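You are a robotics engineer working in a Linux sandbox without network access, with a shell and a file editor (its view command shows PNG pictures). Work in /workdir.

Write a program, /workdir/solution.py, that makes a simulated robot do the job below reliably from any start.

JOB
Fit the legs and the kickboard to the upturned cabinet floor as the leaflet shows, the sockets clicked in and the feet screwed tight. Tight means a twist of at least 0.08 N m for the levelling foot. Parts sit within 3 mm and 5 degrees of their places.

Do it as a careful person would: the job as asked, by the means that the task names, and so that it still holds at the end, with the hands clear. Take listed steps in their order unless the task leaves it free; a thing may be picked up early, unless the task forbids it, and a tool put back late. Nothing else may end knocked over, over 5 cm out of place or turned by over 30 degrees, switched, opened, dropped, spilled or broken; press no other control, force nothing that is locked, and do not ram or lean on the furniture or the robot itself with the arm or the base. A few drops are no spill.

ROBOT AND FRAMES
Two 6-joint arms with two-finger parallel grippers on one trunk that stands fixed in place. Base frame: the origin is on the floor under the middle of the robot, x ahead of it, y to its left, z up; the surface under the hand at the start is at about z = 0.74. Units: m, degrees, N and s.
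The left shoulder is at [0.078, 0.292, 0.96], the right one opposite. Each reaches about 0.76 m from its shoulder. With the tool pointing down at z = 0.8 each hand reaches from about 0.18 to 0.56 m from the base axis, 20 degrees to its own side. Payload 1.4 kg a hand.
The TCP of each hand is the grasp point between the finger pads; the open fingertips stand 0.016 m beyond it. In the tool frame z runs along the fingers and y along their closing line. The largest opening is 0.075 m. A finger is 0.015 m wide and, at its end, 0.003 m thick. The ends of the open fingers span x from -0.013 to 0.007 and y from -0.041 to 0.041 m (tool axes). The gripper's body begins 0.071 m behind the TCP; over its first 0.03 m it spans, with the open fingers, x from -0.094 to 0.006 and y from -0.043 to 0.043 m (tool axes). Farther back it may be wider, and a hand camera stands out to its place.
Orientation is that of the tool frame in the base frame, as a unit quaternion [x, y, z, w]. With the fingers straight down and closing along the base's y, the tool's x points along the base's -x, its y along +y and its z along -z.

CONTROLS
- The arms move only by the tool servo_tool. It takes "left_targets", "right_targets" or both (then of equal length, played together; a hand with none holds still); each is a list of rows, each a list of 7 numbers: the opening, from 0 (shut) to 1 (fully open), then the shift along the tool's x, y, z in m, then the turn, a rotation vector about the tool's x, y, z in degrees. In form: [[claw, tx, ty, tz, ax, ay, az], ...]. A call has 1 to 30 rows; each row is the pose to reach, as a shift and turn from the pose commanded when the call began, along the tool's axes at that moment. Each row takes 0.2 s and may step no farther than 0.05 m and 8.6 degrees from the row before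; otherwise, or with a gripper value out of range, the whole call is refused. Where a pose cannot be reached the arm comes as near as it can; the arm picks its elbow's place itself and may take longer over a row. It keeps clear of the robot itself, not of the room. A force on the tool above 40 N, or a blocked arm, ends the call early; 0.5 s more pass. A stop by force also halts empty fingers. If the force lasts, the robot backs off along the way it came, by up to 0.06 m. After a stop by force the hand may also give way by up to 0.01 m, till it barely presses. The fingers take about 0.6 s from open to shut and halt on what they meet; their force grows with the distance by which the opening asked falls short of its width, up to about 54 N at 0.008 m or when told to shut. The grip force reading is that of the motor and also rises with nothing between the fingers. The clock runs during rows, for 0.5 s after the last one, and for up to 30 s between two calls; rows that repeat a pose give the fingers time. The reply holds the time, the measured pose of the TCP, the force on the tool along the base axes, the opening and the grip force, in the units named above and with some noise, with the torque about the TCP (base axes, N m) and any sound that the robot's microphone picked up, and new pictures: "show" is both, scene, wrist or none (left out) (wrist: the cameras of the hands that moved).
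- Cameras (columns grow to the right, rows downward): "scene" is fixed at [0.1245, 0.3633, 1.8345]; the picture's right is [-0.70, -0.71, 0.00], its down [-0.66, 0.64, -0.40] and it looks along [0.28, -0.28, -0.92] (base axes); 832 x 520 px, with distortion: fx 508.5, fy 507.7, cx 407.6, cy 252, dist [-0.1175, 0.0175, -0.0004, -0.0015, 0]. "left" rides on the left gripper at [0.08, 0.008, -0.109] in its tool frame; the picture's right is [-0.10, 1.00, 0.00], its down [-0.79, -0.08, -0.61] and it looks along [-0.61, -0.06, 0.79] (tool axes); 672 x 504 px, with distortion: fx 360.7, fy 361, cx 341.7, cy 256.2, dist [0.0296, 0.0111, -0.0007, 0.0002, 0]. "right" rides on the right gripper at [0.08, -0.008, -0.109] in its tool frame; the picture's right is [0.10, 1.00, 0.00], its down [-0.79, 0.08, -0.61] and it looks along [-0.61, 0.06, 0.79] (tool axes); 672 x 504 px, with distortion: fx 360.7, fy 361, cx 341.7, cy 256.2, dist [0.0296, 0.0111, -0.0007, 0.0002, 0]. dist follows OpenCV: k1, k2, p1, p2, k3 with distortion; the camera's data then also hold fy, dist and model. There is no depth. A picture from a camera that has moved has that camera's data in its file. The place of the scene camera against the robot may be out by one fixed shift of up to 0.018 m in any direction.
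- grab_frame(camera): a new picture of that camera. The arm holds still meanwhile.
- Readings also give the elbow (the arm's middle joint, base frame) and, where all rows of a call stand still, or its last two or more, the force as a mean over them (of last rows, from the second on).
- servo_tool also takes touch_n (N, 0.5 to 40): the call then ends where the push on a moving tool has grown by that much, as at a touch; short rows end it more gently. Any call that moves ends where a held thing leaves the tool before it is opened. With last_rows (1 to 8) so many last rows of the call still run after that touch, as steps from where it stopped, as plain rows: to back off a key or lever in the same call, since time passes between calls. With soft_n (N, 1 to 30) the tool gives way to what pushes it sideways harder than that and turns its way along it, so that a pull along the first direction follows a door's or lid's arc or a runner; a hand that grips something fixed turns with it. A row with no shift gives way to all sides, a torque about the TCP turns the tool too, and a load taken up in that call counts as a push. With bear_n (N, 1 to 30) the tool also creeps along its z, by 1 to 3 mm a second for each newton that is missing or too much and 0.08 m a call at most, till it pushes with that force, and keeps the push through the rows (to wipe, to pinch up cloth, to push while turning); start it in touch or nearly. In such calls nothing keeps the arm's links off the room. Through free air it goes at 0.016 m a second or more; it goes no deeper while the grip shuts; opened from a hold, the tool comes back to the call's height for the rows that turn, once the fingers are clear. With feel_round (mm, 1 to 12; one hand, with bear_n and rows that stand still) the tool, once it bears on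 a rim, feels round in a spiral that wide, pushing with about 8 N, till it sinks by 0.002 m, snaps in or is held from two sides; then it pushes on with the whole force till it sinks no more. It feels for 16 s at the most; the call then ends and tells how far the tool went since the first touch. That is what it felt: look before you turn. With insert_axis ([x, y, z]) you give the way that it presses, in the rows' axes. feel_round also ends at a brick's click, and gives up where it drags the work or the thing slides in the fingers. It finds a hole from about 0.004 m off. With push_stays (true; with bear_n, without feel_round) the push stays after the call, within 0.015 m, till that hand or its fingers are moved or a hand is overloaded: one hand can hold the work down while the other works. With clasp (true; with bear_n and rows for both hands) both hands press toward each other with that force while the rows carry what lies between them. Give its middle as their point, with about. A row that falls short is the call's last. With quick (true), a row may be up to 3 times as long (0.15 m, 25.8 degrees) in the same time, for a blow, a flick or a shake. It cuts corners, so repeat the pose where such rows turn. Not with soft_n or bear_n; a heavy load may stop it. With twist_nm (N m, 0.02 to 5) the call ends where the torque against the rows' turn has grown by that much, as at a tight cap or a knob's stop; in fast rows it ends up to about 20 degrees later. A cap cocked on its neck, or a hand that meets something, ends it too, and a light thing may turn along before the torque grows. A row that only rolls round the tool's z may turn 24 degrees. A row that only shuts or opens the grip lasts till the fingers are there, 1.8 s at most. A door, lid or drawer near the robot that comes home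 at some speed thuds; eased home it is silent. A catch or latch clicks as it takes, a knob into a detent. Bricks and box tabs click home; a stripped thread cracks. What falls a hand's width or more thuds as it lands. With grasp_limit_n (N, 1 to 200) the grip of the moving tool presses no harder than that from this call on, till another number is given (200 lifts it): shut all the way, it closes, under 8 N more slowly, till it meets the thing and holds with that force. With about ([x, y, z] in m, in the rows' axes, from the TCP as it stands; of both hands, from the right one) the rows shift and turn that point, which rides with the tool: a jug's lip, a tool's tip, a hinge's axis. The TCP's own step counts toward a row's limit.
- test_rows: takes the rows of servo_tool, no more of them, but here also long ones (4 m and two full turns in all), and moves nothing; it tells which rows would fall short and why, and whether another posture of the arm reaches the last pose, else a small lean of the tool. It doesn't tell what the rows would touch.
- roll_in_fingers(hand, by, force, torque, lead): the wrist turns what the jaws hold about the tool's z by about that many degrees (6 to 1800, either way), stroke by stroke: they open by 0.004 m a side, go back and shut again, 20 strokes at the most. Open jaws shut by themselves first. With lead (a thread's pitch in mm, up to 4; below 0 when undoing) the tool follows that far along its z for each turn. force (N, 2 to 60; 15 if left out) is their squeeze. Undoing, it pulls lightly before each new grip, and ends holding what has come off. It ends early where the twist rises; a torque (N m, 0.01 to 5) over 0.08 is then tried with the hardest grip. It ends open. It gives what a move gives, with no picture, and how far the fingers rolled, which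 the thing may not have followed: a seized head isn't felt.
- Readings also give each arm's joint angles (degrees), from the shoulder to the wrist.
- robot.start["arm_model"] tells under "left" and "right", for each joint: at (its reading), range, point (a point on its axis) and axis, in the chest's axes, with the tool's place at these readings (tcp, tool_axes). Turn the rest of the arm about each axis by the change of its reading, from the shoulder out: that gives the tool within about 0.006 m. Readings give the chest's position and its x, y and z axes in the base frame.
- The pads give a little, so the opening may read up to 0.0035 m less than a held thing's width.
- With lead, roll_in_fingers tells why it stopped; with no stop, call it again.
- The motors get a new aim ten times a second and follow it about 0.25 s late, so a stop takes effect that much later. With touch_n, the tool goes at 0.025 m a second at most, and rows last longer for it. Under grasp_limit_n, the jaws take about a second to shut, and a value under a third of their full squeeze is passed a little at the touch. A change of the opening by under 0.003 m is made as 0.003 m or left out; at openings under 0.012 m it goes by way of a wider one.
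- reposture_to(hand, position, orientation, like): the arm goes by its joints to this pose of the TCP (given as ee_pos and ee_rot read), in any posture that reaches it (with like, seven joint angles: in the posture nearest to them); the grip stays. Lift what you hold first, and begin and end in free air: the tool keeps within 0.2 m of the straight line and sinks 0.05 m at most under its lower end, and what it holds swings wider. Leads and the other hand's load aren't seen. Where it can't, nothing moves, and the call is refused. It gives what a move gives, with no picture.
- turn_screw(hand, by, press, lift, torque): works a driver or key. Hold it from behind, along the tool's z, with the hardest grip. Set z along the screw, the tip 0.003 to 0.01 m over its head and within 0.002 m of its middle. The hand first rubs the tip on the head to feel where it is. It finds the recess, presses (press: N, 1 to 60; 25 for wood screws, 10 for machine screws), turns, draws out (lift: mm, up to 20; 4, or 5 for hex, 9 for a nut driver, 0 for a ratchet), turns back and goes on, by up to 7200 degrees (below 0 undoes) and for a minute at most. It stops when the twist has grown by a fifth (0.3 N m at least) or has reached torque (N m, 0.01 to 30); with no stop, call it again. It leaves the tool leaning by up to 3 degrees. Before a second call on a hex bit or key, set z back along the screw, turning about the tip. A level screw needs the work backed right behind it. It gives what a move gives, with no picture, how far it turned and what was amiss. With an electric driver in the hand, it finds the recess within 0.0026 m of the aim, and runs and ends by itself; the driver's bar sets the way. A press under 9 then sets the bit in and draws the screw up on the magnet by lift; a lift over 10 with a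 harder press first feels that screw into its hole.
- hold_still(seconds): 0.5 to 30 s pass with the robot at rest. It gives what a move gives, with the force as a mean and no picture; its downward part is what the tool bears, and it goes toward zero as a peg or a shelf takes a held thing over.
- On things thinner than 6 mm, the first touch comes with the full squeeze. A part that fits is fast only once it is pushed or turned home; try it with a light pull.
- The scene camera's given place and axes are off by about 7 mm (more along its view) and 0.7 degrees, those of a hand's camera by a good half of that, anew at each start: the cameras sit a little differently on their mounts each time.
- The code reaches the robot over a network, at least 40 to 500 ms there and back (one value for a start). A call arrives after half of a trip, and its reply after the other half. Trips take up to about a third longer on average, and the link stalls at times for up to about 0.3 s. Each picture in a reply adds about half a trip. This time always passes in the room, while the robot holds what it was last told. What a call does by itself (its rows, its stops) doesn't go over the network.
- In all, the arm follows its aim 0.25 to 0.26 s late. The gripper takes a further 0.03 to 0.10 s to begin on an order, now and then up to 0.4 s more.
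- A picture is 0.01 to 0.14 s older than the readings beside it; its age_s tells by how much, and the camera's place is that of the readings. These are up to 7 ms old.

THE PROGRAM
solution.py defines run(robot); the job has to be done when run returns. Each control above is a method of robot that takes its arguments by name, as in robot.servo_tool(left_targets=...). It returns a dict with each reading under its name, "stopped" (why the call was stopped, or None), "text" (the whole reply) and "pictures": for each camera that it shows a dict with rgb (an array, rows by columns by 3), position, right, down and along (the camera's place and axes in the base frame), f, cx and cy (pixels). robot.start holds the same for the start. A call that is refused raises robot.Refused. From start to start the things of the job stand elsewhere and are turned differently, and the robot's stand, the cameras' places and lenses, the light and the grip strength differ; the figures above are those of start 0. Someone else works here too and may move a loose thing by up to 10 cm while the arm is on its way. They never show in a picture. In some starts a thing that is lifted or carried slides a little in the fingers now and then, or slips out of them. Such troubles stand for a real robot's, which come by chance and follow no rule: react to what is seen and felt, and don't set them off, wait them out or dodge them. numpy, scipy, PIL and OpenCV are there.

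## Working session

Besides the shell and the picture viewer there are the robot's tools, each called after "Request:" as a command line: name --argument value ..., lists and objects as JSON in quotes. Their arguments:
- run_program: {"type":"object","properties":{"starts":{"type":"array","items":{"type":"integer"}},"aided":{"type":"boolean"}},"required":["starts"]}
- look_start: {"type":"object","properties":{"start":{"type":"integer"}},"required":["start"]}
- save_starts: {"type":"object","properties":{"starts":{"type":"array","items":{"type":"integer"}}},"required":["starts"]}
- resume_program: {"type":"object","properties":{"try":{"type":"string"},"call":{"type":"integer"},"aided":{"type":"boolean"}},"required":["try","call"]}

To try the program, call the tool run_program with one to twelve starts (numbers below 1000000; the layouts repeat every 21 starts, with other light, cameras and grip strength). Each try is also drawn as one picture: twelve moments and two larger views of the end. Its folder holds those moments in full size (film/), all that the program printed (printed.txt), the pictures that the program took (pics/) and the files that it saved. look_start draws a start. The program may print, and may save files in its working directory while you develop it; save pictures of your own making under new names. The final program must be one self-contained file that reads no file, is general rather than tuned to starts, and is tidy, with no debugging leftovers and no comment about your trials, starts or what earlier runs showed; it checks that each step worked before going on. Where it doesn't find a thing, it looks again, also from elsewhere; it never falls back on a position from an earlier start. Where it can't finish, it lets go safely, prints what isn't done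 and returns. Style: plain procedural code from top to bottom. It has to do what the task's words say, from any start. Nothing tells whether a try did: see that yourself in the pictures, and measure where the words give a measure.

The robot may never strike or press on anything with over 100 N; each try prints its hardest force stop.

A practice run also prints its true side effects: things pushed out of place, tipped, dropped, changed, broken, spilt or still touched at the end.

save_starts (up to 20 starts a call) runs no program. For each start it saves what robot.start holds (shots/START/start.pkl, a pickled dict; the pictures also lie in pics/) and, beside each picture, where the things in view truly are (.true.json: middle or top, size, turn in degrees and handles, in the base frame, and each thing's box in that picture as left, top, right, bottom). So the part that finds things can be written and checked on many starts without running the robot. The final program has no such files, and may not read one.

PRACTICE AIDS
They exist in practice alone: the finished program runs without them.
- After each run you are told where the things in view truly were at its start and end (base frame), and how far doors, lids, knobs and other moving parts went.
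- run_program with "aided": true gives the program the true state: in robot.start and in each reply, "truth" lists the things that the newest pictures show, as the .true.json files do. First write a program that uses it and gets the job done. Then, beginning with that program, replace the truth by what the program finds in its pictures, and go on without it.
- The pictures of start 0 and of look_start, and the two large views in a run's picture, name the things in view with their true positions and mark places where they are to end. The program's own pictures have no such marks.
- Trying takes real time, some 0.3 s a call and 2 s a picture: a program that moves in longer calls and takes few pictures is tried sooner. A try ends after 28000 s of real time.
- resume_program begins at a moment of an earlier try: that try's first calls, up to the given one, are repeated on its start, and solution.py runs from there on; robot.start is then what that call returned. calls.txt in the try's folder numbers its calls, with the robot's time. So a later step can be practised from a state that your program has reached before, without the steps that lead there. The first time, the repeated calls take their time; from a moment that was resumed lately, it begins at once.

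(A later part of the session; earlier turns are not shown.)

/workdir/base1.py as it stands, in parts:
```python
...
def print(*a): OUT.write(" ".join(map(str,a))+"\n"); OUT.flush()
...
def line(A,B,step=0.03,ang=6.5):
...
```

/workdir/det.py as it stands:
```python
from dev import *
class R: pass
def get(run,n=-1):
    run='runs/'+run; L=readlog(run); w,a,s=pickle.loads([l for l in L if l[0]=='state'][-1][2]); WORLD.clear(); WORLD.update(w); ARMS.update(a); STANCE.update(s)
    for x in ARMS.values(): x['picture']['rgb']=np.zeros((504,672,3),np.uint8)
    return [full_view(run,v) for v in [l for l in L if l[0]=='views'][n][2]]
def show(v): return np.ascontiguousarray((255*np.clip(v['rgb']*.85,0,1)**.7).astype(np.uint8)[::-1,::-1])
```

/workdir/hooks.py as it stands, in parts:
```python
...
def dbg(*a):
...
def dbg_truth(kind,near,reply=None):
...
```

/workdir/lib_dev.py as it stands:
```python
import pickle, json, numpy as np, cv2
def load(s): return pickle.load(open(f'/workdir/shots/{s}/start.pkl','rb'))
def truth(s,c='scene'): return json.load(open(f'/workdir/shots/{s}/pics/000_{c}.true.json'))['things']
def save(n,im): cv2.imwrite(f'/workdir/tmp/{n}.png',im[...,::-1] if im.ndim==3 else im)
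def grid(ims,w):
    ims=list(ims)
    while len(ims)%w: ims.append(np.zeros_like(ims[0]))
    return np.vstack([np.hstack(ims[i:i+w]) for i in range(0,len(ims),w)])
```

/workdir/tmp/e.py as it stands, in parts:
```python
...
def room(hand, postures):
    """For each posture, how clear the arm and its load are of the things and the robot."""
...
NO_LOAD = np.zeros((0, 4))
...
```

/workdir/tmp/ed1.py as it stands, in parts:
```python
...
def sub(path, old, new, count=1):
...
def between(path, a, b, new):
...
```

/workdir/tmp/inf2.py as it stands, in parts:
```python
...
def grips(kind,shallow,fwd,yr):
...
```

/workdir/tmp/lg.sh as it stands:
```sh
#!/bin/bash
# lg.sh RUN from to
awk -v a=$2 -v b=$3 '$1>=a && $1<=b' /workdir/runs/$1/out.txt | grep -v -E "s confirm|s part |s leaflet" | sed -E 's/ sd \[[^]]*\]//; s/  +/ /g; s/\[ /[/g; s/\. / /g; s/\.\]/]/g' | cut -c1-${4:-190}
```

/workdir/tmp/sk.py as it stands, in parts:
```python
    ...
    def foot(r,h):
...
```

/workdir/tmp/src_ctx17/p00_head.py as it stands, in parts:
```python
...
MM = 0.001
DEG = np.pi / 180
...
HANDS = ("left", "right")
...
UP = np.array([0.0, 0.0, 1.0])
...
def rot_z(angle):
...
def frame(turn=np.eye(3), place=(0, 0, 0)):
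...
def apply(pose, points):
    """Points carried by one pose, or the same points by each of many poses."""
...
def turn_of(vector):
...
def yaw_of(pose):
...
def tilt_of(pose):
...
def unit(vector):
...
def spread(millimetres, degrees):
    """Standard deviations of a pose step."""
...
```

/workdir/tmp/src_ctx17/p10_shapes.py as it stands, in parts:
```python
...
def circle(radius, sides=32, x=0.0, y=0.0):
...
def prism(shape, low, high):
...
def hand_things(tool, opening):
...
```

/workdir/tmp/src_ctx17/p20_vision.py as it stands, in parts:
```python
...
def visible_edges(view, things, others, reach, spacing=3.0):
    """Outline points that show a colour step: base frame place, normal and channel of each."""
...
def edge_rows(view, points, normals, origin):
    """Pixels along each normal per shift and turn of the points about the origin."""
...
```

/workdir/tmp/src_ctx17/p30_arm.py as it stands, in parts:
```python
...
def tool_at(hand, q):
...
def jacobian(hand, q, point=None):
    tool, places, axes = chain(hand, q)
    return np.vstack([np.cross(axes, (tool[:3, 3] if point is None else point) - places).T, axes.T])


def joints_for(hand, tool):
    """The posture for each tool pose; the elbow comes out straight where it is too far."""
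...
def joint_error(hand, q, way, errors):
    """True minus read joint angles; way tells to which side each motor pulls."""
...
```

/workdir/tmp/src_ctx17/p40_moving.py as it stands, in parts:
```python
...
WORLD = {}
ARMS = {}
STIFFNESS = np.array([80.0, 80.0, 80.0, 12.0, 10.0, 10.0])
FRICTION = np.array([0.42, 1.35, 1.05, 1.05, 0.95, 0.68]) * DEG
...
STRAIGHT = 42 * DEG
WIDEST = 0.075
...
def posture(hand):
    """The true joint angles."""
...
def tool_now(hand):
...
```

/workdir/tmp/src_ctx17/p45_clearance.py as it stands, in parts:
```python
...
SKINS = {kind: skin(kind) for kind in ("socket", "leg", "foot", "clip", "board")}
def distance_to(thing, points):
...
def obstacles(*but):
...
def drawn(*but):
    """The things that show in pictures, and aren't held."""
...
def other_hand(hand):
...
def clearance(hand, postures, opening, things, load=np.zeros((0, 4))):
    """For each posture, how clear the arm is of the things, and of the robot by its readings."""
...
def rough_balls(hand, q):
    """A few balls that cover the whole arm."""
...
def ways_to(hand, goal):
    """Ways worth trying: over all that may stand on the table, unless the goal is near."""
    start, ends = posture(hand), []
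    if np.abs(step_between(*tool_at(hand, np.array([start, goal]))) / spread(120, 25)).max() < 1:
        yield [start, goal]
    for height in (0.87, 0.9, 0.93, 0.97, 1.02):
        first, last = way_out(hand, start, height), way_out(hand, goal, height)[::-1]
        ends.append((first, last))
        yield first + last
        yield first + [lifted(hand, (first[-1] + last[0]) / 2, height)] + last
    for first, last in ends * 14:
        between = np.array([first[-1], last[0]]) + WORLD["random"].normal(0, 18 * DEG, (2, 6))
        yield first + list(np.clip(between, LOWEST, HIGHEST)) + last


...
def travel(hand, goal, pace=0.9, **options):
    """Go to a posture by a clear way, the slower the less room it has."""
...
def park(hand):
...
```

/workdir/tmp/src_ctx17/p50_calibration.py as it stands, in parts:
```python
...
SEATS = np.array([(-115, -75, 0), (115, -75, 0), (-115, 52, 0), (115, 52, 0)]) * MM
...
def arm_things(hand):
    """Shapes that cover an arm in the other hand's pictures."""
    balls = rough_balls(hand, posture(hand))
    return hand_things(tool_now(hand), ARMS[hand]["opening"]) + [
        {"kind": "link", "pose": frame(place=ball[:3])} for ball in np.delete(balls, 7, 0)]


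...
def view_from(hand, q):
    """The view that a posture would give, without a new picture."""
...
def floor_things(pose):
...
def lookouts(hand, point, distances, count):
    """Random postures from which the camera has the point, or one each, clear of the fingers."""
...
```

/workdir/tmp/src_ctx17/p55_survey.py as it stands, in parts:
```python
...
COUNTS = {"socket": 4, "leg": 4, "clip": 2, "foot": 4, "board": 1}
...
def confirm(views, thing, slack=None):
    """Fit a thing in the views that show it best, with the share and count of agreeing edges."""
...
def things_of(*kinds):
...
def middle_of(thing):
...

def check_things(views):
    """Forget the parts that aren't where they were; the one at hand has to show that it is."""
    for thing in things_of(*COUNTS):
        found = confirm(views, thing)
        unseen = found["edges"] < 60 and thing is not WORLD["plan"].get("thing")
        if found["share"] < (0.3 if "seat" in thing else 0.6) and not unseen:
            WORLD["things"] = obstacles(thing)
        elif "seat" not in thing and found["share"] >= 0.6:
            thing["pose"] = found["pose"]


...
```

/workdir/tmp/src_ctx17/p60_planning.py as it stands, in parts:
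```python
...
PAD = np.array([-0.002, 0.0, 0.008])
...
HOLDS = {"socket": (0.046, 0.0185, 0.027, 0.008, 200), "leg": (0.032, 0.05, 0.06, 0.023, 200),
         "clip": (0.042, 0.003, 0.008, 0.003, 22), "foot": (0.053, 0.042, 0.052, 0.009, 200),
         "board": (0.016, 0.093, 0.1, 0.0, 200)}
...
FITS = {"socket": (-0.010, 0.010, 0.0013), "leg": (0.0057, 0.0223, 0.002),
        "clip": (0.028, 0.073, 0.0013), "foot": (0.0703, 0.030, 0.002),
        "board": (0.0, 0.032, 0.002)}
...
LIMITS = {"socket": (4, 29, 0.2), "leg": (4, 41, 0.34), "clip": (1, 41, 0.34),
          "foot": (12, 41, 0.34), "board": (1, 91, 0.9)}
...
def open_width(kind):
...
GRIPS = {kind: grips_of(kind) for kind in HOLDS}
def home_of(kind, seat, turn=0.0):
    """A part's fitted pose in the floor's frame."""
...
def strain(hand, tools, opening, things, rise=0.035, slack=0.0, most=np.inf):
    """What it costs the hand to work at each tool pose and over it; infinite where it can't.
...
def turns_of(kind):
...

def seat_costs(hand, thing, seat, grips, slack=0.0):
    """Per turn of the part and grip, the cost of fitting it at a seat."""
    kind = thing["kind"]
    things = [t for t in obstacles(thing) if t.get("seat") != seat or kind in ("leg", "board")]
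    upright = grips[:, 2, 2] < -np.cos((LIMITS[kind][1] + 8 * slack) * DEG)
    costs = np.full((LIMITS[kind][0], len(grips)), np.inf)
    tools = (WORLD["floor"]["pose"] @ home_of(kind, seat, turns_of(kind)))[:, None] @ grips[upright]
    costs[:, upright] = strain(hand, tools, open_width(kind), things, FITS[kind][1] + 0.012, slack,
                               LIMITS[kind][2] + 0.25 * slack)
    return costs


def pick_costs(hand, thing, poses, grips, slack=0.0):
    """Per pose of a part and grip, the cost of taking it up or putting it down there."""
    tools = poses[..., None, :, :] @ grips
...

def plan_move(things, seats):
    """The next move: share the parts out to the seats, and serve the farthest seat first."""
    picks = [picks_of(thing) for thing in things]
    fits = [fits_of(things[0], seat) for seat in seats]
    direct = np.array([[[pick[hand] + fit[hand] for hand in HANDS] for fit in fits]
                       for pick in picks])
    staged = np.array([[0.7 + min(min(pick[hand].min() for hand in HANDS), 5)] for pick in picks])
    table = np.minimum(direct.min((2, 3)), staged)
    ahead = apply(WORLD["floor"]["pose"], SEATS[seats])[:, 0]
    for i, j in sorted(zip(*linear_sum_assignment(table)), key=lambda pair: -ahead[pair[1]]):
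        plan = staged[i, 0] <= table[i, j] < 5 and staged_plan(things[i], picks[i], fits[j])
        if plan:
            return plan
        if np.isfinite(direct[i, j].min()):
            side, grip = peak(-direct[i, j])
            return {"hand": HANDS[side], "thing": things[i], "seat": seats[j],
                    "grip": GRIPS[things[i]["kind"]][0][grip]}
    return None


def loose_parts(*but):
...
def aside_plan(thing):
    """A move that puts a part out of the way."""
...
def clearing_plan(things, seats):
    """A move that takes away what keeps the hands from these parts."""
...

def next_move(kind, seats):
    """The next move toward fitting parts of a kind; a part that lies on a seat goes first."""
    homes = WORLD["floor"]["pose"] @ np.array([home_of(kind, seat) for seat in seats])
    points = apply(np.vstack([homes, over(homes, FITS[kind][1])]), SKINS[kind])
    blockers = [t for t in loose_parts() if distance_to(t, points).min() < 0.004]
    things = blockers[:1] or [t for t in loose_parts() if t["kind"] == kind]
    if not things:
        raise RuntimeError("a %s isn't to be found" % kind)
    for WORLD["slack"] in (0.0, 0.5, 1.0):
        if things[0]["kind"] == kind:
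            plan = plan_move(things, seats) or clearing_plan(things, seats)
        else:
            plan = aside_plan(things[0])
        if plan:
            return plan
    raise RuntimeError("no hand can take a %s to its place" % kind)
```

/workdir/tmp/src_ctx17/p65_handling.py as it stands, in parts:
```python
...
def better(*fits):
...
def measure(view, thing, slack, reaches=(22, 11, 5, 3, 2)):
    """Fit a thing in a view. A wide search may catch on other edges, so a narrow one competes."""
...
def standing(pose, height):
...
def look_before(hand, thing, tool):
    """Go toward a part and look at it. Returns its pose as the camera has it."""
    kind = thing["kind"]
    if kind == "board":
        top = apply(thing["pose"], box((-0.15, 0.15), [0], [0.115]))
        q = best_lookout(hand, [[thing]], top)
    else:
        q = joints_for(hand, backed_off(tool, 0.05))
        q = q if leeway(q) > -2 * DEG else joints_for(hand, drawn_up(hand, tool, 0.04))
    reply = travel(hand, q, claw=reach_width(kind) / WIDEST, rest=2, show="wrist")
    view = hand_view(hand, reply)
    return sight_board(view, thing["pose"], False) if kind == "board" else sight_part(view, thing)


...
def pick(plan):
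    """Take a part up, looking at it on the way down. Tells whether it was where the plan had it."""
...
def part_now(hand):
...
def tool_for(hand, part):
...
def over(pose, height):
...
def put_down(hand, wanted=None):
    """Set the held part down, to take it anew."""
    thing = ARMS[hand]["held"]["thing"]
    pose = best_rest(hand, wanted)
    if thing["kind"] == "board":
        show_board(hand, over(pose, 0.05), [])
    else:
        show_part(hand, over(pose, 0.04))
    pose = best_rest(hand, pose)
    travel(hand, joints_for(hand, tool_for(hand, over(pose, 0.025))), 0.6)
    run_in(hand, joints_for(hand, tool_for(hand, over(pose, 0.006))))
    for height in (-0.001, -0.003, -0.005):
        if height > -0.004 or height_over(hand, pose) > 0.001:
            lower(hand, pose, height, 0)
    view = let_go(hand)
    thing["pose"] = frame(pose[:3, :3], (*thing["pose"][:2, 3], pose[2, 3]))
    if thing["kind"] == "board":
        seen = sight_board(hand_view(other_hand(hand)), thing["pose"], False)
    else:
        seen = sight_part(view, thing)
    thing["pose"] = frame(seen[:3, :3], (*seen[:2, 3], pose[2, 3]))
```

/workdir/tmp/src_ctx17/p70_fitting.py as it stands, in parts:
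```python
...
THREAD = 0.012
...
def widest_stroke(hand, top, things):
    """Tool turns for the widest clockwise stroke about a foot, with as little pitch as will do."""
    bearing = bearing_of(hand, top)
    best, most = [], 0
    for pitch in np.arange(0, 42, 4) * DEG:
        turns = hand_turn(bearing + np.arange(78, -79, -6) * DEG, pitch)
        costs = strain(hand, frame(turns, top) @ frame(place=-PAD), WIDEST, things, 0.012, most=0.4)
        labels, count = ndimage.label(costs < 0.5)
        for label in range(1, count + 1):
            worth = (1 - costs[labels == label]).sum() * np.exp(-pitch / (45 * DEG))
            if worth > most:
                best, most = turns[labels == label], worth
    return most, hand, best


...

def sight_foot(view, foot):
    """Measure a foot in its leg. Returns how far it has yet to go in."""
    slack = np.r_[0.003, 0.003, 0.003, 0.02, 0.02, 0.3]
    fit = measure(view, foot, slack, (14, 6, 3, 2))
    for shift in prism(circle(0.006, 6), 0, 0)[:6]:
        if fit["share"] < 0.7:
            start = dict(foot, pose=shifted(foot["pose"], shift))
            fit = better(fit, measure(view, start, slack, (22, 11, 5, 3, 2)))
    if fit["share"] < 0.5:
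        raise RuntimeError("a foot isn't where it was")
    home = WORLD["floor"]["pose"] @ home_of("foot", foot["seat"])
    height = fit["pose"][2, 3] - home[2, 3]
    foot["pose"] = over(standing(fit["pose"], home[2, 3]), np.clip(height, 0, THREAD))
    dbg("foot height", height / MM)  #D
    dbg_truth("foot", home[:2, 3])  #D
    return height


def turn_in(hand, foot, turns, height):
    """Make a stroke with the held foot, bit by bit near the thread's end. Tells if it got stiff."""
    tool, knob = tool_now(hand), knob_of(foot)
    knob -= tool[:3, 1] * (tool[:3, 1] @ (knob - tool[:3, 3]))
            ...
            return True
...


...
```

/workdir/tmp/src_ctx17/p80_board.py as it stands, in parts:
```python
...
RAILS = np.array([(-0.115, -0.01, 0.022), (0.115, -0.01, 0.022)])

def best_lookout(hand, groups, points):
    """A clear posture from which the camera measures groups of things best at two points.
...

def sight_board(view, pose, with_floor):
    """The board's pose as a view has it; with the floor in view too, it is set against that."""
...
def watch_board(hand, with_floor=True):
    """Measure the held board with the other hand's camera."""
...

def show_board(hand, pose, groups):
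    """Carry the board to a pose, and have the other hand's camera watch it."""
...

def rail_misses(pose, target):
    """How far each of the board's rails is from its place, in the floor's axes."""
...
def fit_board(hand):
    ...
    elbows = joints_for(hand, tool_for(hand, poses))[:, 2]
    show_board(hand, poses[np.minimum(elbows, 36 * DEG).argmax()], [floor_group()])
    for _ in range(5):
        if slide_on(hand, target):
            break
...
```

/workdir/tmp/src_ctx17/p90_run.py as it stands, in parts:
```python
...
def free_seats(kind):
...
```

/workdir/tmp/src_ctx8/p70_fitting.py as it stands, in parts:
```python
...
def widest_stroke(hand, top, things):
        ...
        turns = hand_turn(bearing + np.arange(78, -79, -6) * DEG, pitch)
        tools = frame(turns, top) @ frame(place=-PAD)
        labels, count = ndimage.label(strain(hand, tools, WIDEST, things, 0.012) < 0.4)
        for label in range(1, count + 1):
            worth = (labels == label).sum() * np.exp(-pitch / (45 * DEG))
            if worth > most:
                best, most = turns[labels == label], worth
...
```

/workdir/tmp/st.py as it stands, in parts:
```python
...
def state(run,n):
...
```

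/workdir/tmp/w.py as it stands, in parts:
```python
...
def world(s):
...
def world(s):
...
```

```bash
cd /workdir/tmp; cat >> e.py <<'E'
sub('../src/p50_calibration.py','''    balls = rough_balls(hand, posture(hand))
    return hand_things(tool_now(hand), ARMS[hand]["opening"]) + [
        {"kind": "link", "pose": frame(place=ball[:3])} for ball in np.delete(balls, 7, 0)]
''','''    middles = np.delete(rough_balls(hand, posture(hand), NO_LOAD)[0], 7, 0)
    return hand_things(tool_now(hand), ARMS[hand]["opening"]) + [
        {"kind": "link", "pose": frame(place=middle)} for middle in middles]
''')
sub(A,'''    return np.vstack([np.cross(axes, (tool[:3, 3] if point is None else point) - places).T, axes.T])
''','''    levers = (tool[..., None, :3, 3] if point is None else point) - places
    return np.swapaxes(np.concatenate([np.cross(axes, levers), axes], -1), -1, -2)
''')
# low carry
sub(C,'''    """Ways worth trying: over all that may stand on the table, unless the goal is near."""
''','''    """Ways worth trying: over all that may stand on the table, unless the goal is near.

    A part is carried lower where there is room, so that it wouldn't fall far.
    """
''')
sub(C,'''    for height in (0.87, 0.9, 0.93, 0.97, 1.02):
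''','''    for height in (0.81, 0.84) * bool(ARMS[hand]["held"]) + (0.87, 0.9, 0.93, 0.97, 1.02):
''')
# push against the body
sub(P,'''def seat_costs(hand, thing, seat, grips, slack=0.0):''','''def push_costs(hand, tools):
    """What it costs to push down firmly at each tool pose; the robot keeps its aim off itself."""
    q = joints_for(hand, tools)
    load = -28 * jacobian(hand, q)[:, 2]
    aims = q + load / STIFFNESS + np.clip(load, -1, 1) * FRICTION
    gap = clearance(hand, aims, HOLDS["socket"][0], [])[1]
    return np.where(gap > -0.006, 0.2 * np.maximum(1 - gap / 0.008, 0) ** 2, np.inf)


def seat_costs(hand, thing, seat, grips, slack=0.0):''')
sub(P,'''    tools = (WORLD["floor"]["pose"] @ home_of(kind, seat, turns_of(kind)))[:, None] @ grips[upright]
    costs[:, upright] = strain(hand, tools, open_width(kind), things, FITS[kind][1] + 0.012, slack,
                               LIMITS[kind][2] + 0.25 * slack)
    return costs
''','''    tools = (WORLD["floor"]["pose"] @ home_of(kind, seat, turns_of(kind)))[:, None] @ grips
    costs[:, upright] = strain(hand, tools[:, upright], open_width(kind), things,
                               FITS[kind][1] + 0.012, slack, LIMITS[kind][2] + 0.25 * slack)
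    able = np.isfinite(costs)
    if kind == "socket" and able.any():
        costs[able] += push_costs(hand, tools[able])
    return costs
''')
# look ahead
between(P,'def next_move(kind, seats):',None,'''def within_reach(thing, things):
    """Whether a hand could take a part if only these things stood round it."""
    everything, WORLD["things"] = WORLD["things"], things
    costs = [pick_costs(hand, thing, thing["pose"], GRIPS[thing["kind"]][0], 0.5) for hand in HANDS]
    WORLD["things"] = everything
    return np.isfinite(np.min(costs))


def foresighted(plan, seats):
    """The plan, or before it the move of a part that would be shut in by what the plan fits."""
    kind, seat = plan["thing"]["kind"], plan["seat"]
    if seat is None:
        return plan
    added = {"kind": kind, "seat": seat, "pose": WORLD["floor"]["pose"] @ home_of(kind, seat)}
    fixed = obstacles(*loose_parts())
    for thing in loose_parts(plan["thing"], *things_of("board")):
        if (distance_to(added, middle_of(thing)) < 0.2 and not within_reach(thing, fixed + [added])
                and within_reach(thing, fixed)):
            sooner = plan_move([thing], seats) if thing["kind"] == kind else aside_plan(thing)
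            return sooner or plan
    return plan


def next_move(kind, seats):
    """The next move toward fitting parts of a kind; a part that lies on a seat goes first."""
    homes = WORLD["floor"]["pose"] @ np.array([home_of(kind, seat) for seat in seats])
    points = apply(np.vstack([homes, over(homes, FITS[kind][1])]), SKINS[kind])
    blockers = [t for t in loose_parts() if distance_to(t, points).min() < 0.004]
    things = blockers[:1] or [t for t in loose_parts() if t["kind"] == kind]
    if not things:
        raise RuntimeError("a %s isn't to be found" % kind)
    for WORLD["slack"] in (0.0, 0.5, 1.0):
        if things[0]["kind"] == kind:
            plan = plan_move(things, seats) or clearing_plan(things, seats)
        else:
            plan = aside_plan(things[0])
        if plan:
            return foresighted(plan, seats)
    raise RuntimeError("no hand can take a %s to its place" % kind)

''')
# strokes
sub(F,'''    """Tool turns for the widest clockwise stroke about a foot, with as little pitch as will do."""
''','''    """Tool turns for the widest clockwise stroke about a foot, with as little pitch as will do.

    The elbow has to stay bent, even if the hand comes to rest too high.
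    """
''')
sub(F,'''        costs = strain(hand, frame(turns, top) @ frame(place=-PAD), WIDEST, things, 0.012, most=0.4)
        labels, count = ndimage.label(costs < 0.5)
''','''        tools = frame(turns, top) @ frame(place=-PAD)
        costs = strain(hand, tools, WIDEST, things, THREAD, most=0.4)
        elbows = joints_for(hand, over(tools, 2 * THREAD))[:, 2]
        labels, count = ndimage.label((costs < 0.5) & (elbows > STRAIGHT))
''')
# board lookout
between(B,'def best_lookout(','def sight_board(','''def doubt_of(view, groups, points):
    """The variance with which a view would measure groups of things at two points.

    Distances from the camera come out less true, so it shouldn't look along the points' line.
    """
    doubt = (0.003 * (view["pose"][:3, 3] - points.mean(0)) @ unit(points[1] - points[0])) ** 2
    for group in groups:
        others = drawn(*sum(groups, []), WORLD["floor"]) + sum(
            (other for other in groups if other is not group), [])
        edges, normals, _ = visible_edges(view, group, others, 14, 8.0)
        rows = edge_rows(view, edges, normals, points.mean(0))
        spreads = np.linalg.inv(rows.T @ rows + np.diag(spread(20, 5) ** -2))
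        for point in points - points.mean(0):
            carry = np.c_[np.eye(3), np.cross(point, np.eye(3))]
            doubt += np.trace(carry @ spreads @ carry.T)
    return doubt


def best_lookout(hand, scenes, points):
    """A clear posture from which the camera best measures each scene, a list of groups."""
    postures = lookouts(hand, points.mean(0), (0.2, 0.45), 9000)
    postures = postures[room(hand, postures) > 0.035][:140]
    doubts = [sum(doubt_of(view_from(hand, q), groups, points) for groups in scenes)
              for q in postures]
    if not doubts:
        raise RuntimeError("the %s camera has no place to look from" % hand)
    dbg("lookout", len(doubts), np.sqrt(np.sort(doubts)[:3] / len(points) / len(scenes)) / MM, (view_from(hand, postures[np.argmin(doubts)])["pose"][:3, 3] - points.mean(0)) / MM)  #D
    return postures[np.argmin(doubts)]


def floor_group():
    return floor_things(WORLD["floor"]["pose"]) + things_of("socket")


''')
between(B,'def show_board(','def rail_misses(','''def show_board(hand, pose, end, groups):
    """Carry the board to a pose, and set the other hand's camera to watch it go down from there."""
    park(other_hand(hand))
    travel(hand, joints_for(hand, tool_for(hand, pose)), 0.4)
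    scenes = [[[{"kind": "board", "pose": at}]] + groups for at in (part_now(hand), end)]
    travel(other_hand(hand), best_lookout(other_hand(hand), scenes, apply(end, RAILS)), rest=2)
    watch_board(hand, bool(groups))


''')
sub(B,'''    show_board(hand, poses[np.minimum(elbows, 36 * DEG).argmax()], [floor_group()])
''','''    show_board(hand, poses[np.minimum(elbows, 36 * DEG).argmax()],
               WORLD["floor"]["pose"] @ target, [floor_group()])
''')
sub(H,'show_board(hand, over(pose, 0.05), [])','show_board(hand, over(pose, 0.05), pose, [])')
sub(H,'q = best_lookout(hand, [[thing]], top)','q = best_lookout(hand, [[[thing]]], top)')
E
python3 e.py && cd .. && python3 build.py dev && cd tmp && export OMP_NUM_THREADS=1 OPENBLAS_NUM_THREADS=1 && cat > m7.py <<'E'
from st import *
import time
state('048_start84',212)
q=np.array([63,39,96,39,96,46])*DEG; q=q+joint_error('left',q,0,ARMS['left']['errors']); T=over(tool_at('left',q),-0.0047); q=joints_for('left',T[None])
for F in (0.01,8,16,22,28):
    load=-F*jacobian('left',q)[:,2]; aims=q+load/STIFFNESS+np.clip(load,-1,1)*FRICTION
    print(F,((aims-q)/DEG).round(1),clearance('left',aims,.046,[])[1]/MM)
def show(p):
    t=p['thing']; T=t['pose']@p['grip']; print(t['kind'],(middle_of(t)/MM).round(),p['hand'],p['seat'],'slant %.0f'%(np.arccos(-T[2,2])/DEG),WORLD['slack'])
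t0=time.time(); show(next_move('socket',free_seats('socket'))); print(time.time()-t0)
for n in (701,790):
    state('048_start95',n); t0=time.time(); show(next_move('foot',free_seats('foot')));print(time.time()-t0)
E
python3 m7.py; grep -n "STATE" ../runs/048_start95/out.txt | sed -n 14,26p | tr '\n' ' '
```

```text
2999 lines
0.01 [[ 0.  0.  0. -0.  0.  0.]] [11.827]
8 [[ 0.1  3.5  2.2 -0.3  0.6  0. ]] [-9.161]
16 [[ 0.2  5.6  3.4 -0.7  1.2  0.1]] [-23.929]
22 [[ 0.2  7.2  4.3 -0.9  1.6  0.1]] [-34.569]
28 [[ 0.3  8.9  5.1 -1.2  2.1  0.1]] [-44.817]
socket [295. 374. 760.] left None slant 10 0.0
1.6625070571899414
foot [ 562. -306.  772.] right 3 slant 10 0.0
11.339630842208862
foot [202. -90. 772.] left None slant 0 0.0
19.8339102268219
680:537 1256s STATE step 1901:647 1582s STATE step 1920:670 1660s STATE step 1956:701 1727s STATE step 1990:729 1795s STATE step 2042:790 1951s STATE step 2071:812 2000s STATE step 2138:878 2157s STATE step 3221:987 2492s STATE step 4481:1097 2836s STATE step 5676:1203 3175s STATE step 6868:1313 3520s STATE step 8103:1425 3875s STATE step 
```

```bash
cd /workdir/tmp; export OMP_NUM_THREADS=1 OPENBLAS_NUM_THREADS=1; cat w.py | head -20; timeout 570 python3 pl.py 0 1 2 3 4 5 6 7 8 9 10 11 12 13 14 15 16 17 18 19 20
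```

```text
import sys,time; sys.path.insert(0,'/workdir')
from det import *
import dev
dev.dbg=lambda *a:None
def world(s):
    w,a,st=pickle.load(open('/workdir/tmp/world%d.pkl'%s,'rb')); WORLD.clear(); WORLD.update(w); ARMS.update(a); STANCE.update(st)
    for x in ARMS.values(): x['picture']['rgb']=np.zeros((504,672,3),np.uint8)
def seat_it(t,seat): t.update(seat=seat,pose=WORLD['floor']['pose']@home_of(t['kind'],seat))
def slant(T): return np.arccos(-T[2,2])/DEG
_w=world
def world(s):
    _w(s); WORLD.setdefault('failed',[]); WORLD['known']=True
    WORLD['ground']=ConvexHull(np.vstack([apply(t["pose"], corners(t["kind"])) for t in WORLD["things"]])[:,:2]).equations
0 72s  sL2/10 sL3/10 sL0/15 sL_/10 sR_/10 sL_/10 sL_/10 sL_/10 sR_/10 sR_/10 sR_/10 sR_/10 lL2/10 lL3/10 lL0/10 lL1/15 cR_/3*6 cL2/12 cR3/16 fL2/20 fR3/10 fR0/20 fR1/0 bL0/15
1 48s  sL2/10 sL3/27*6 sL_/50 sL0/10 sL1/10 lL2/10 lL3/10 lL0/10 lL1/15 cL2/0 cR_/28 cL3/12 fR3/15 fL0/20 fR1/10 bL_/15*1[510. 420.]15 fL2/40 bL0/12
2 35s  sL3/10 sL2/10 sL1/10 sL_/30 sL0/10 lL3/35 lL2/30 lL1/10 lL0/20 cL3/40 cR_/12*6 cL2/12 fR3/30 fL2/10 fR1/10 fR0/40 bL0/33*0
3 48s  sL2/10 sL_/45 sR3/10 sL0/10 sL1/10 lL2/10 lL3/40 lL0/35 lL1/10 cR_/12*6 cL2/12 cR3/12 fR_/48*14 fL2/10 fR3/15 fR0/35 fR1/10 bL0/48*2
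4 39s  sL0/20 sL1/10 sL2/10 sL3/10 lL0/30 lL1/35 lL2/35 lL3/10 cR2/12 cR_/33*6 cL3/12 fR0/25 fR_/50 fL1/10 fR2/10 fL3/25 bL_/45*1[ 350. -260.]-45 bR0/12
5 47s  sL2/10 sL3/10 sL0/10 sL1/10 lL2/10 lL3/40 lL0/10 lL1/5 cR2/40 cR3/12 fL2/40 fR3/10 fR~/28 fL0/58 fR1/10 bL0/15*0
6 42s  sL3/20 sL2/10 sL1/10 sL0/10 lL_/74*20 lL3/35 lL2/10 lL1/10 lL0/10 cR3/20 cR_/33*9 cL2/12 fR3/25 fL2/15 fR1/10 fR0/40 bL0/45
7 49s  sL_/40 sR3/15 sL2/10 sL1/10 sL0/10 lL_/54*6 lL3/30 lL2/15 lL1/10 lL0/10 cR3/20 cR_/12*6 cL2/12 fR3/20 fL2/25 fR1/10 fL0/10 bL0/45*0(S0.5)
8 49s  sL3/25 sL2/10 sL1/5 sL0/0 lL3/10 lL2/10 lL1/30 lL0/10 cR3/16 cR2/40 fR3/10 fR~/50 fL2/48 fR1/10 fR0/25 bL0/15
9 40s  sL3/10 sL2/10 sL_/35 sR1/0 sL0/15 lL3/10 lL2/40 lL1/30 lL0/10 cR3/24 cL2/28 fR3/30 fL2/20 fR1/10 fL0/25 bL0/15
10 49s  sL2/10 sL_/35 sR3/10 sL0/10 sL1/10 lL2/30 lL3/30 lL0/10 lL1/10 cR_/12*6 cL2/12 cR3/12 fL2/10 fR3/20 fL0/10 fR1/10 bL0/15
```

```bash
cd /workdir/tmp; export OMP_NUM_THREADS=1 OPENBLAS_NUM_THREADS=1; bash lg.sh 048_start84 589 640 150 | grep "lower\|snap\|PLAN\|reach" | head; cat > m8.py <<'E'
from w import *
import dev as D
def force_of(hand,tools):
    q=joints_for(hand,tools); out=np.zeros(len(q))
    for F in range(4,41,2):
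        load=-F*jacobian(hand,q)[:,2]; aims=q+load/STIFFNESS+np.clip(load,-1,1)*FRICTION
        out[(clearance(hand,aims,.046,[])[1]>-.004)&(out==(F-2)*(F>4))]=F
    return out
pc=D.push_costs; D.push_costs=lambda h,t:0
for s in map(int,sys.argv[1:]):
    world(s); WORLD['slack']=0.; t=things_of('socket')[0]; G,c=GRIPS['socket']; G=G[c<.1]
    for seat in range(4):
        p=apply(WORLD['floor']['pose'],SEATS[seat])
        if p[0]>.3: continue
        out=''
        for h in HANDS:
            costs=seat_costs(h,t,seat,G); T=(WORLD["floor"]["pose"] @ home_of('socket', seat, turns_of('socket')))[:, None] @ G; ok=np.isfinite(costs)
            if ok.any():
                f=force_of(h,T[ok]); cs=costs[ok]
                out+=' | %s '%h[0]+' '.join('F%d:%.2f'%(x,cs[f>=x].min()) for x in (0,16,20,24,28,34) if (f>=x).any())+' max %d'%f.max()
        print(s,seat,(p[:2]/MM).round(),out)
E
python3 m8.py 0 1 2 3 4 5 6 7 8 9 10 11 12 13 14 15 16 17 18 19 20; grep -h -B1 "lower -0 [0-9]* " ../runs/04[058]*/out.txt | grep -A1 snap | grep -o "lower -0 [0-9]*" | sort | uniq -c
```

```text
589 1169s PLAN socket [340 14 775] tilt 0 right seat 1 slant 5 pad [0 0 27] [49 47 83 46 87 -18]
609 1217s lower 5 0 err 0.3 -0.3 6.1 -0.2 0.2 -0.1 lag 0.3 1 1.3 -1.6 0.3 0.8 F 2 2 7 T -0.1 0.04 0
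610 1219s lower -0 8 err 0 -0.4 4 -0.1 -0.1 0.1 lag 0.3 3.3 2.1 -2.7 0.9 0.5 F 2 0 16 T -0.09 -0.04 -0.01
611 1221s lower -0 16 err -0.4 -0.6 -0.1 0.2 -0.2 0.2 lag 0.3 4.6 2.3 -2 0.2 0.5 F 1 0 19 T -0.12 -0.07 -0.03
612 1221s ! servo_tool {'right hand out of reach, approached as far as the arm can': "row 1 (row 1: the arm would meet the robot's body; short by 0.00
613 1222s ! reposture_to {'heard': 'snap'}
613 1222s lower -0 22 err 0.6 0.4 1 0.4 -0.4 0 lag 0.2 -0 -0 -0.1 -0.1 0.1 F -1 -1 1 T 0.07 -0.26 0
616 1227s PLAN leg [510 283 787] tilt 0 left seat 2 slant 10 pad [0 0 60] [3 48 78 46 87 -17]
633 1274s lower 14 0 err 1 -0.3 11.7 0.1 -0 0 lag 0.4 0.7 0.5 -0.6 0.9 0.6 F 2 0 1 T -0.01 0.17 -0.03
634 1277s lower 2 0 err 0.6 -0.7 3.6 0 0 0.1 lag 0.2 1.1 1 -1.5 -1 0.1 F 0 0 2 T 0.11 0.05 0.01
0 0 [250. 167.]  | l F0:0.02 F16:0.02 F20:0.02 F24:0.02 F28:0.02 F34:0.02 max 40 | r F0:0.02 F16:0.44 F20:0.56 max 20
0 1 [237. -63.]  | l F0:0.03 F16:0.56 max 18 | r F0:0.03 F16:0.03 F20:0.03 F24:0.05 F28:0.37 max 30
5 0 [298. 188.]  | l F0:0.01 F16:0.01 F20:0.01 F24:0.02 F28:0.02 F34:0.02 max 40 | r F0:0.07 F16:0.07 F20:0.07 F24:0.07 F28:0.07 F34:0.07 max 40
5 1 [292. -42.]  | l F0:0.01 F16:0.01 F20:0.01 F24:0.01 F28:0.01 F34:0.02 max 40 | r F0:0.01 F16:0.01 F20:0.02 F24:0.02 F28:0.02 F34:0.02 max 40
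8 0 [258. 188.]  | l F0:0.02 F16:0.02 F20:0.02 F24:0.02 F28:0.02 F34:0.02 max 40 | r F0:0.03 F16:0.03 F20:0.03 F24:0.03 F28:0.03 max 32
8 1 [267. -42.]  | l F0:0.01 F16:0.02 F20:0.02 F24:0.02 F28:0.02 F34:0.02 max 40 | r F0:0.01 F16:0.02 F20:0.02 F24:0.02 F28:0.02 F34:0.03 max 40
10 1 [295.  18.]  | l F0:0.01 F16:0.01 F20:0.01 F24:0.01 F28:0.02 F34:0.02 max 40 | r F0:0.01 F16:0.01 F20:0.02 F24:0.02 F28:0.02 F34:0.02 max 40
11 0 [256.  98.]  | l F0:0.02 F16:0.02 F20:0.02 F24:0.02 F28:0.02 F34:0.07 max 40 | r F0:0.02 F16:0.08 F20:0.12 F24:0.12 F28:0.12 F34:0.18 max 40
11 1 [ 260. -132.]  | l F0:0.01 F16:0.02 F20:0.02 F24:0.02 F28:0.02 F34:0.02 max 40 | r F0:0.03 F16:0.03 F20:0.03 F24:0.03 F28:0.03 F34:0.17 max 40
12 0 [292. 147.]  | l F0:0.01 F16:0.02 F20:0.02 F24:0.02 F28:0.02 F34:0.02 max 40 | r F0:0.01 F16:0.01 F20:0.01 F24:0.01 F28:0.01 F34:0.01 max 40
12 1 [286. -83.]  | l F0:0.01 F16:0.01 F20:0.01 F24:0.01 F28:0.01 F34:0.01 max 40 | r F0:0.01 F16:0.01 F20:0.02 F24:0.02 F28:0.02 F34:0.02 max 40
16 1 [293. -83.]  | l F0:0.01 F16:0.01 F20:0.01 F24:0.01 F28:0.01 F34:0.01 max 40 | r F0:0.01 F16:0.02 F20:0.02 F24:0.02 F28:0.02 F34:0.02 max 40
     97 lower -0 16
     29 lower -0 22
      4 lower -0 28
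      1 lower -0 8
```

```bash
cd /workdir/tmp; cat > e.py <<'E'
from ed1 import *
C='../src/p45_clearance.py'; P='../src/p60_planning.py'; F='../src/p70_fitting.py'; B='../src/p80_board.py'; S='../src/p55_survey.py'; H='../src/p65_handling.py'; A='../src/p30_arm.py'
sub(P,'''    load = -28 * jacobian(hand, q)[:, 2]
''','''    load = -30 * jacobian(hand, q)[:, 2]
''')
sub(P,'''    return np.where(gap > -0.006, 0.2 * np.maximum(1 - gap / 0.008, 0) ** 2, np.inf)
''','''    return np.where(gap > -0.026, 15 * np.maximum(-gap, 0), np.inf)
''')
sub(P,'''def plan_move(things, seats):''','''def least_of(costs):
    return min(costs["left"].min(), costs["right"].min(), 5)


def plan_move(things, seats):''')
sub(P,'''    staged = np.array([[0.7 + min(min(pick[hand].min() for hand in HANDS), 5)] for pick in picks])
''','''    staged = np.array([[0.65 + least_of(pick) + least_of(fit) for fit in fits] for pick in picks])
''')
sub(P,'staged[i, 0] <= table','staged[i, j] <= table')
# leaning stacks
between(F,'def sight_foot(view, foot):','def turn_in(','''def sight_foot(view, foot):
    """Measure a foot in its leg, which may lean. Returns how far it has yet to go in."""
    slack = np.r_[0.003, 0.003, 0.003, 0.02, 0.02, 0.3]
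    fit = measure(view, foot, slack, (14, 6, 3, 2))
    for start in leanings(foot):
        if fit["share"] < 0.7:
            fit = better(fit, measure(view, start, slack, (22, 11, 5, 3, 2)))
    if fit["share"] < 0.5:
        raise RuntimeError("a foot isn't where it was")
    home = WORLD["floor"]["pose"] @ home_of("foot", foot["seat"])
    height = fit["pose"][2, 3] - home[2, 3]
    pose = over(standing(fit["pose"], home[2, 3]), np.clip(height, 0, THREAD))
    foot["pose"] = pose if tilt_of(fit["pose"]) < 4 * DEG else fit["pose"]
    dbg("foot height", height / MM)  #D
    dbg_truth("foot", home[:2, 3])  #D
    return height


''')
sub(S,'''def check_things(views):
    """Forget the parts that aren't where they were; the one at hand has to show that it is."""
    for thing in things_of(*COUNTS):
        found = confirm(views, thing)
''','''def leanings(thing):
    """A fitted part, upright and as it would stand if its socket were levered up on one side."""
    seat = apply(WORLD["floor"]["pose"], SEATS[thing["seat"]])
    upright = frame(rot_z(yaw_of(thing["pose"])), (0, 0, thing["pose"][2, 3] - seat[2]))
    leans = np.vstack([0 * UP] + [prism(circle(lean * DEG, count), 0, 0)[:count]
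                                  for lean, count in ((4, 6), (9, 12))])
    return [dict(thing, pose=frame(turn_of(lean), seat) @ upright) for lean in leans]


def check_things(views):
    """Forget the parts that aren't where they were; the one at hand has to show that it is."""
    for thing in things_of(*COUNTS):
        found = confirm(views, thing)
        if "seat" in thing and thing["kind"] != "board" and found["share"] < 0.3:
            found = better(*(confirm(views, leaning) for leaning in leanings(thing)))
''')
E
python3 e.py; grep -n "def circle" -A12 ../src/p10_shapes.py; grep -n "def prism" -A6 ../src/p10_shapes.py;  grep -n "def layers" -A6 ../src/p10_shapes.py; bash lg.sh 048_start86 1247 1330 200 | grep -v "resync\|turned\|confirm" | head -60
```

```text
23:def circle(radius, sides=32, x=0.0, y=0.0):
24-    angles = np.arange(sides) * 2 * np.pi / sides
25-    return np.c_[x + radius * np.cos(angles), y + radius * np.sin(angles)]
26-
27-
28-def rounded(half, radius, steps):
29-    """A square with rounded corners; with two steps they are cut off."""
30-    angles = np.linspace(0, np.pi / 2, steps)
31-    corner = half - radius + radius * np.c_[np.cos(angles), np.sin(angles)]
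32-    return np.vstack([corner * (sx, sy) for sx in (-1, 1) for sy in (-1, 1)])
33-
34-
35-def layers(*pairs):
39:def prism(shape, low, high):
40-    return layers((shape, low), (shape, high))
41-
42-
43-def box(xs, ys, zs):
44-    return [(x, y, z) for x in xs for y in ys for z in zs]
45-
35:def layers(*pairs):
36-    return np.vstack([np.c_[shape, np.full(len(shape), z)] for shape, z in pairs])
37-
38-
39-def prism(shape, low, high):
40-    return layers((shape, low), (shape, high))
41-
1247 3007s WORLD floor[410, 152, 748] block[550, -158, 761] board[605, 155, 802] stand[605, 155, 755] leaflet[835, -40, 872] foot[366, -86, 772] foot[424, -287, 772] foot[671, -235, 771] leg[800, -246
1247 3007s STATE step
1247 3007s STROKE left 27 40
1250 3036s fit m foot 0.37 64 d [-2.8 0.4 -0.7 5.5 1 0.6] at [483.6 30.4 837.6] 87.8 5.5
1250 3036s fit m foot 0.81 141 d [-11.2 4.3 1 9.7 2.2 0.5] at [481.2 34.3 839.3] 87.8 9.9
1250 3036s foot height 13
1253 3043s fit m foot 0.26 57 d [-0.7 0.3 1.6 1.7 -0.3 -0.8] at [480.5 34.6 839.9] 87.0 1.7
1253 3043s fit m foot 0.68 147 d [-5.5 -1.9 1.2 9.1 2.3 -1.8] at [481.7 32.5 839.5] 86.0 9.4
1253 3043s fit m foot 0.25 51 d [5 3.5 0.3 1.6 2 16.9] at [489.3 43 838.6] 104.7 2.5
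1253 3043s fit m foot 0.22 48 d [-4.9 -8.1 3.2 0.1 -1.2 -4.6] at [473.3 31.4 841.5] 83.2 1.2
1253 3043s fit m foot 0.36 94 d [-11.3 -13.8 5.3 5.2 0.8 14 ] at [464 20.5 843.6] 101.8 5.2
1253 3043s fit m foot 0.68 148 d [3.1 2.7 1.3 8.6 2.6 -2.6] at [481.3 31.8 839.6] 85.2 9.0
1253 3043s fit m foot 0.41 88 d [-5 -2.1 2.4 5.9 2.7 -2.5] at [479.2 27 840.7] 85.3 6.5
1253 3043s foot height 13.24
1254 3045s shut l tcp [479.3 26.5 901.2] lag [0.2 0.7 -0.1 0.2 0.3 0.3] F [1.4 -1.3 1.4] T [0.03, 0.07, -0.03] o 53.2 12.2
1259 3064s fit m foot 0.73 167 d [-1 2.9 1.8 5.8 1.9 -3.9] at [480.8 35.4 838.4] 82.0 6.1
1259 3064s foot height 12.09
1260 3066s shut l tcp [479.2 24.9 898.5] lag [0.2 0.6 0.2 -0.2 0.3 0.3] F [-1 1.6 0.4] T [0.02, 0.14, -0.02] o 53.4 12.7
1265 3083s fit m foot 0.70 155 d [-0.7 0.7 -0.4 5.6 1.6 -4.9] at [480.1 36 836.2] 77.1 5.8
1265 3083s foot height 9.91
1266 3085s shut l tcp [477.9 27.7 899.6] lag [0.2 0.8 -0.3 0.2 0.3 0.3] F [-3.4 4.8 -0.9] T [-0.01, 0.0, -0.02] o 53.4 12.5
1271 3104s fit m foot 0.68 151 d [-0.2 -0.2 0 5.3 1.5 -9.2] at [479.9 35.8 834.5] 67.9 5.5
1271 3104s fit m foot 0.71 160 d [-6.4 0.4 0.1 5.7 1.9 -10 ] at [479.7 36.4 834.6] 67.1 6.0
1271 3104s foot height 8.27
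1272 3106s shut l tcp [477.2 29.2 897.6] lag [0.2 0.8 -0.4 0.2 0.3 0.3] F [-3.8 5.4 -0.9] T [-0.06, 0.03, 0.0] o 53.4 12.5
1277 3123s fit m foot 0.68 149 d [0.1 0.2 -0.2 5.4 1.7 -7.1] at [479.8 36.6 832.6] 60.0 5.7
1277 3123s fit m foot 0.67 149 d [-5.7 0.5 -0.3 5.7 1.6 -7.5] at [480 36.9 832.6] 59.6 5.9
1277 3123s fit m foot 0.69 151 d [-2.6 -4.6 -0.3 6 0 22.9] at [480.1 37 832.5] 90.0 5.9
1277 3123s fit m foot 0.33 81 d [-9.8 -12.8 2.8 3.5 1.5 9.7] at [466.9 28.8 835.6] 76.8 3.8
1277 3123s fit m foot 0.67 148 d [6.3 0.6 -0.3 5.7 1.6 -7.1] at [480 37 832.6] 60.0 6.0
1277 3123s fit m foot 0.67 148 d [3.3 5.8 -0.3 5.7 1.6 -7.1] at [480 37 832.6] 60.0 5.9
1277 3123s fit m foot 0.67 148 d [-2.7 5.7 -0.3 5.7 1.6 -7.5] at [480 36.9 832.6] 59.6 5.9
1277 3123s foot height 6.24
1278 3125s shut l tcp [476.5 29.8 895 ] lag [0.2 0.8 -0.7 0.3 0.3 0.4] F [-1.9 2.6 -0.2] T [-0.02, 0.04, 0.0] o 53.2 12.4
1289 3147s fit m foot 0.71 163 d [-0.2 0.4 0.2 5.6 1.3 -5.3] at [479.9 37.4 831 ] 84.8 5.7
1289 3147s foot height 4.74
1290 3149s shut l tcp [479.3 29.4 893.5] lag [0.2 0.8 -0.7 0.4 0.3 0.4] F [1.8 -1.3 1.2] T [0.0, 0.07, -0.03] o 53.6 12.5
1301 3171s fit m foot 0.73 165 d [-0.8 -0.1 -0 5.4 1.6 -5.5] at [479.2 37.3 829.3] 79.2 5.6
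1301 3171s foot height 2.99
1302 3173s shut l tcp [476.7 31 892.3] lag [0.2 0.8 -0.7 0.2 0.3 0.3] F [-1.9 2.6 -0.3] T [-0.05, -0.03, -0.02] o 53.4 13.8
1304 3176s ! servo_tool {'stopped': 'stopped in row 5 (left hand): the torque grew by the amount asked; the commanded pose is now the measured one', 'stopped in row 5 (left hand)': 'the torque grew by
1306 3181s twist l tcp [476.5 40.9 892.5] err [1.2 0.8 0.7 0 0.2 2.6] lag [-0.6 -2.2 2.1 -3.1 -2.5 -3.1] F [4.6 -6.5 1.5] T [0.21, 0.17, 0.47] o 53.6 56.9
1309 3185s fit m foot 0.71 146 d [0.6 5.2 2.4 4 1.2 -10.4] at [479.8 42.5 831.3] 68.9 4.2
1309 3185s foot height 4.96
1309 3185s fit floor holes 0.93 43 d [3.8 0.2 0.5 -0.1 -0 0.5] at [483.9 47.5 756.5] -80.3 0.1
1309 3185s lean [4.76 -1.02]
1315 3196s pressed l tcp [475.1 49.4 910.3] err [1.5 0.3 4.1 0.1 -0.3 0.3] lag [0.2 1.5 0.8 -0.5 0.6 0.3] F [0.6 0.8 3.1] T [0.03, 0.09, -0.08] o 0 44
1316 3197s pressed l tcp [476.4 47.4 908.4] err [2.8 -1.6 2.2 -0.3 -0.8 -0.1] lag [0.2 2.4 1.3 1.5 -1 -0.4] F [0 -0.1 6 ] T [0.06, 0.15, 0.09] o 0 44.5
1317 3199s pressed l tcp [474.4 46.8 905.4] err [0.8 -2.3 -0.8 -0.4 -0.5 -0.2] lag [0.1 4.1 3 7.7 -0.4 0.8] F [1.3 -0.5 12.3] T [0.15, 0.03, -0.02] o 0 44.4
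1318 3200s pressed l tcp [474.6 48.2 900.4] err [0.9 -0.9 -5.8 -0.3 -0 -0.2] lag [-0.2 6.8 4.8 11.5 -0 0.5] F [-2.1 1.1 19.3] T [0.07, 0.06, -0.05] o 0 43.8
1319 3200s ! servo_tool {'stopped': 'stopped in row 3 (left hand): the arm was blocked (hand on something outside); the commanded pose is now the measured one', 'stopped in row 3 (left hand)': 'the ar
1319 3202s pressed l tcp [487 51.2 904.9] err [13.4 2.1 -1.3 -0.4 -3.4 1.6] lag [0 0 0 0 0 0] F [-0.4 0.1 22.6] T [0.08, 0.09, -0.01] o 0 44.1
1320 3203s STATE step
1320 3203s TROUBLE no hand can take a leg to its place
```

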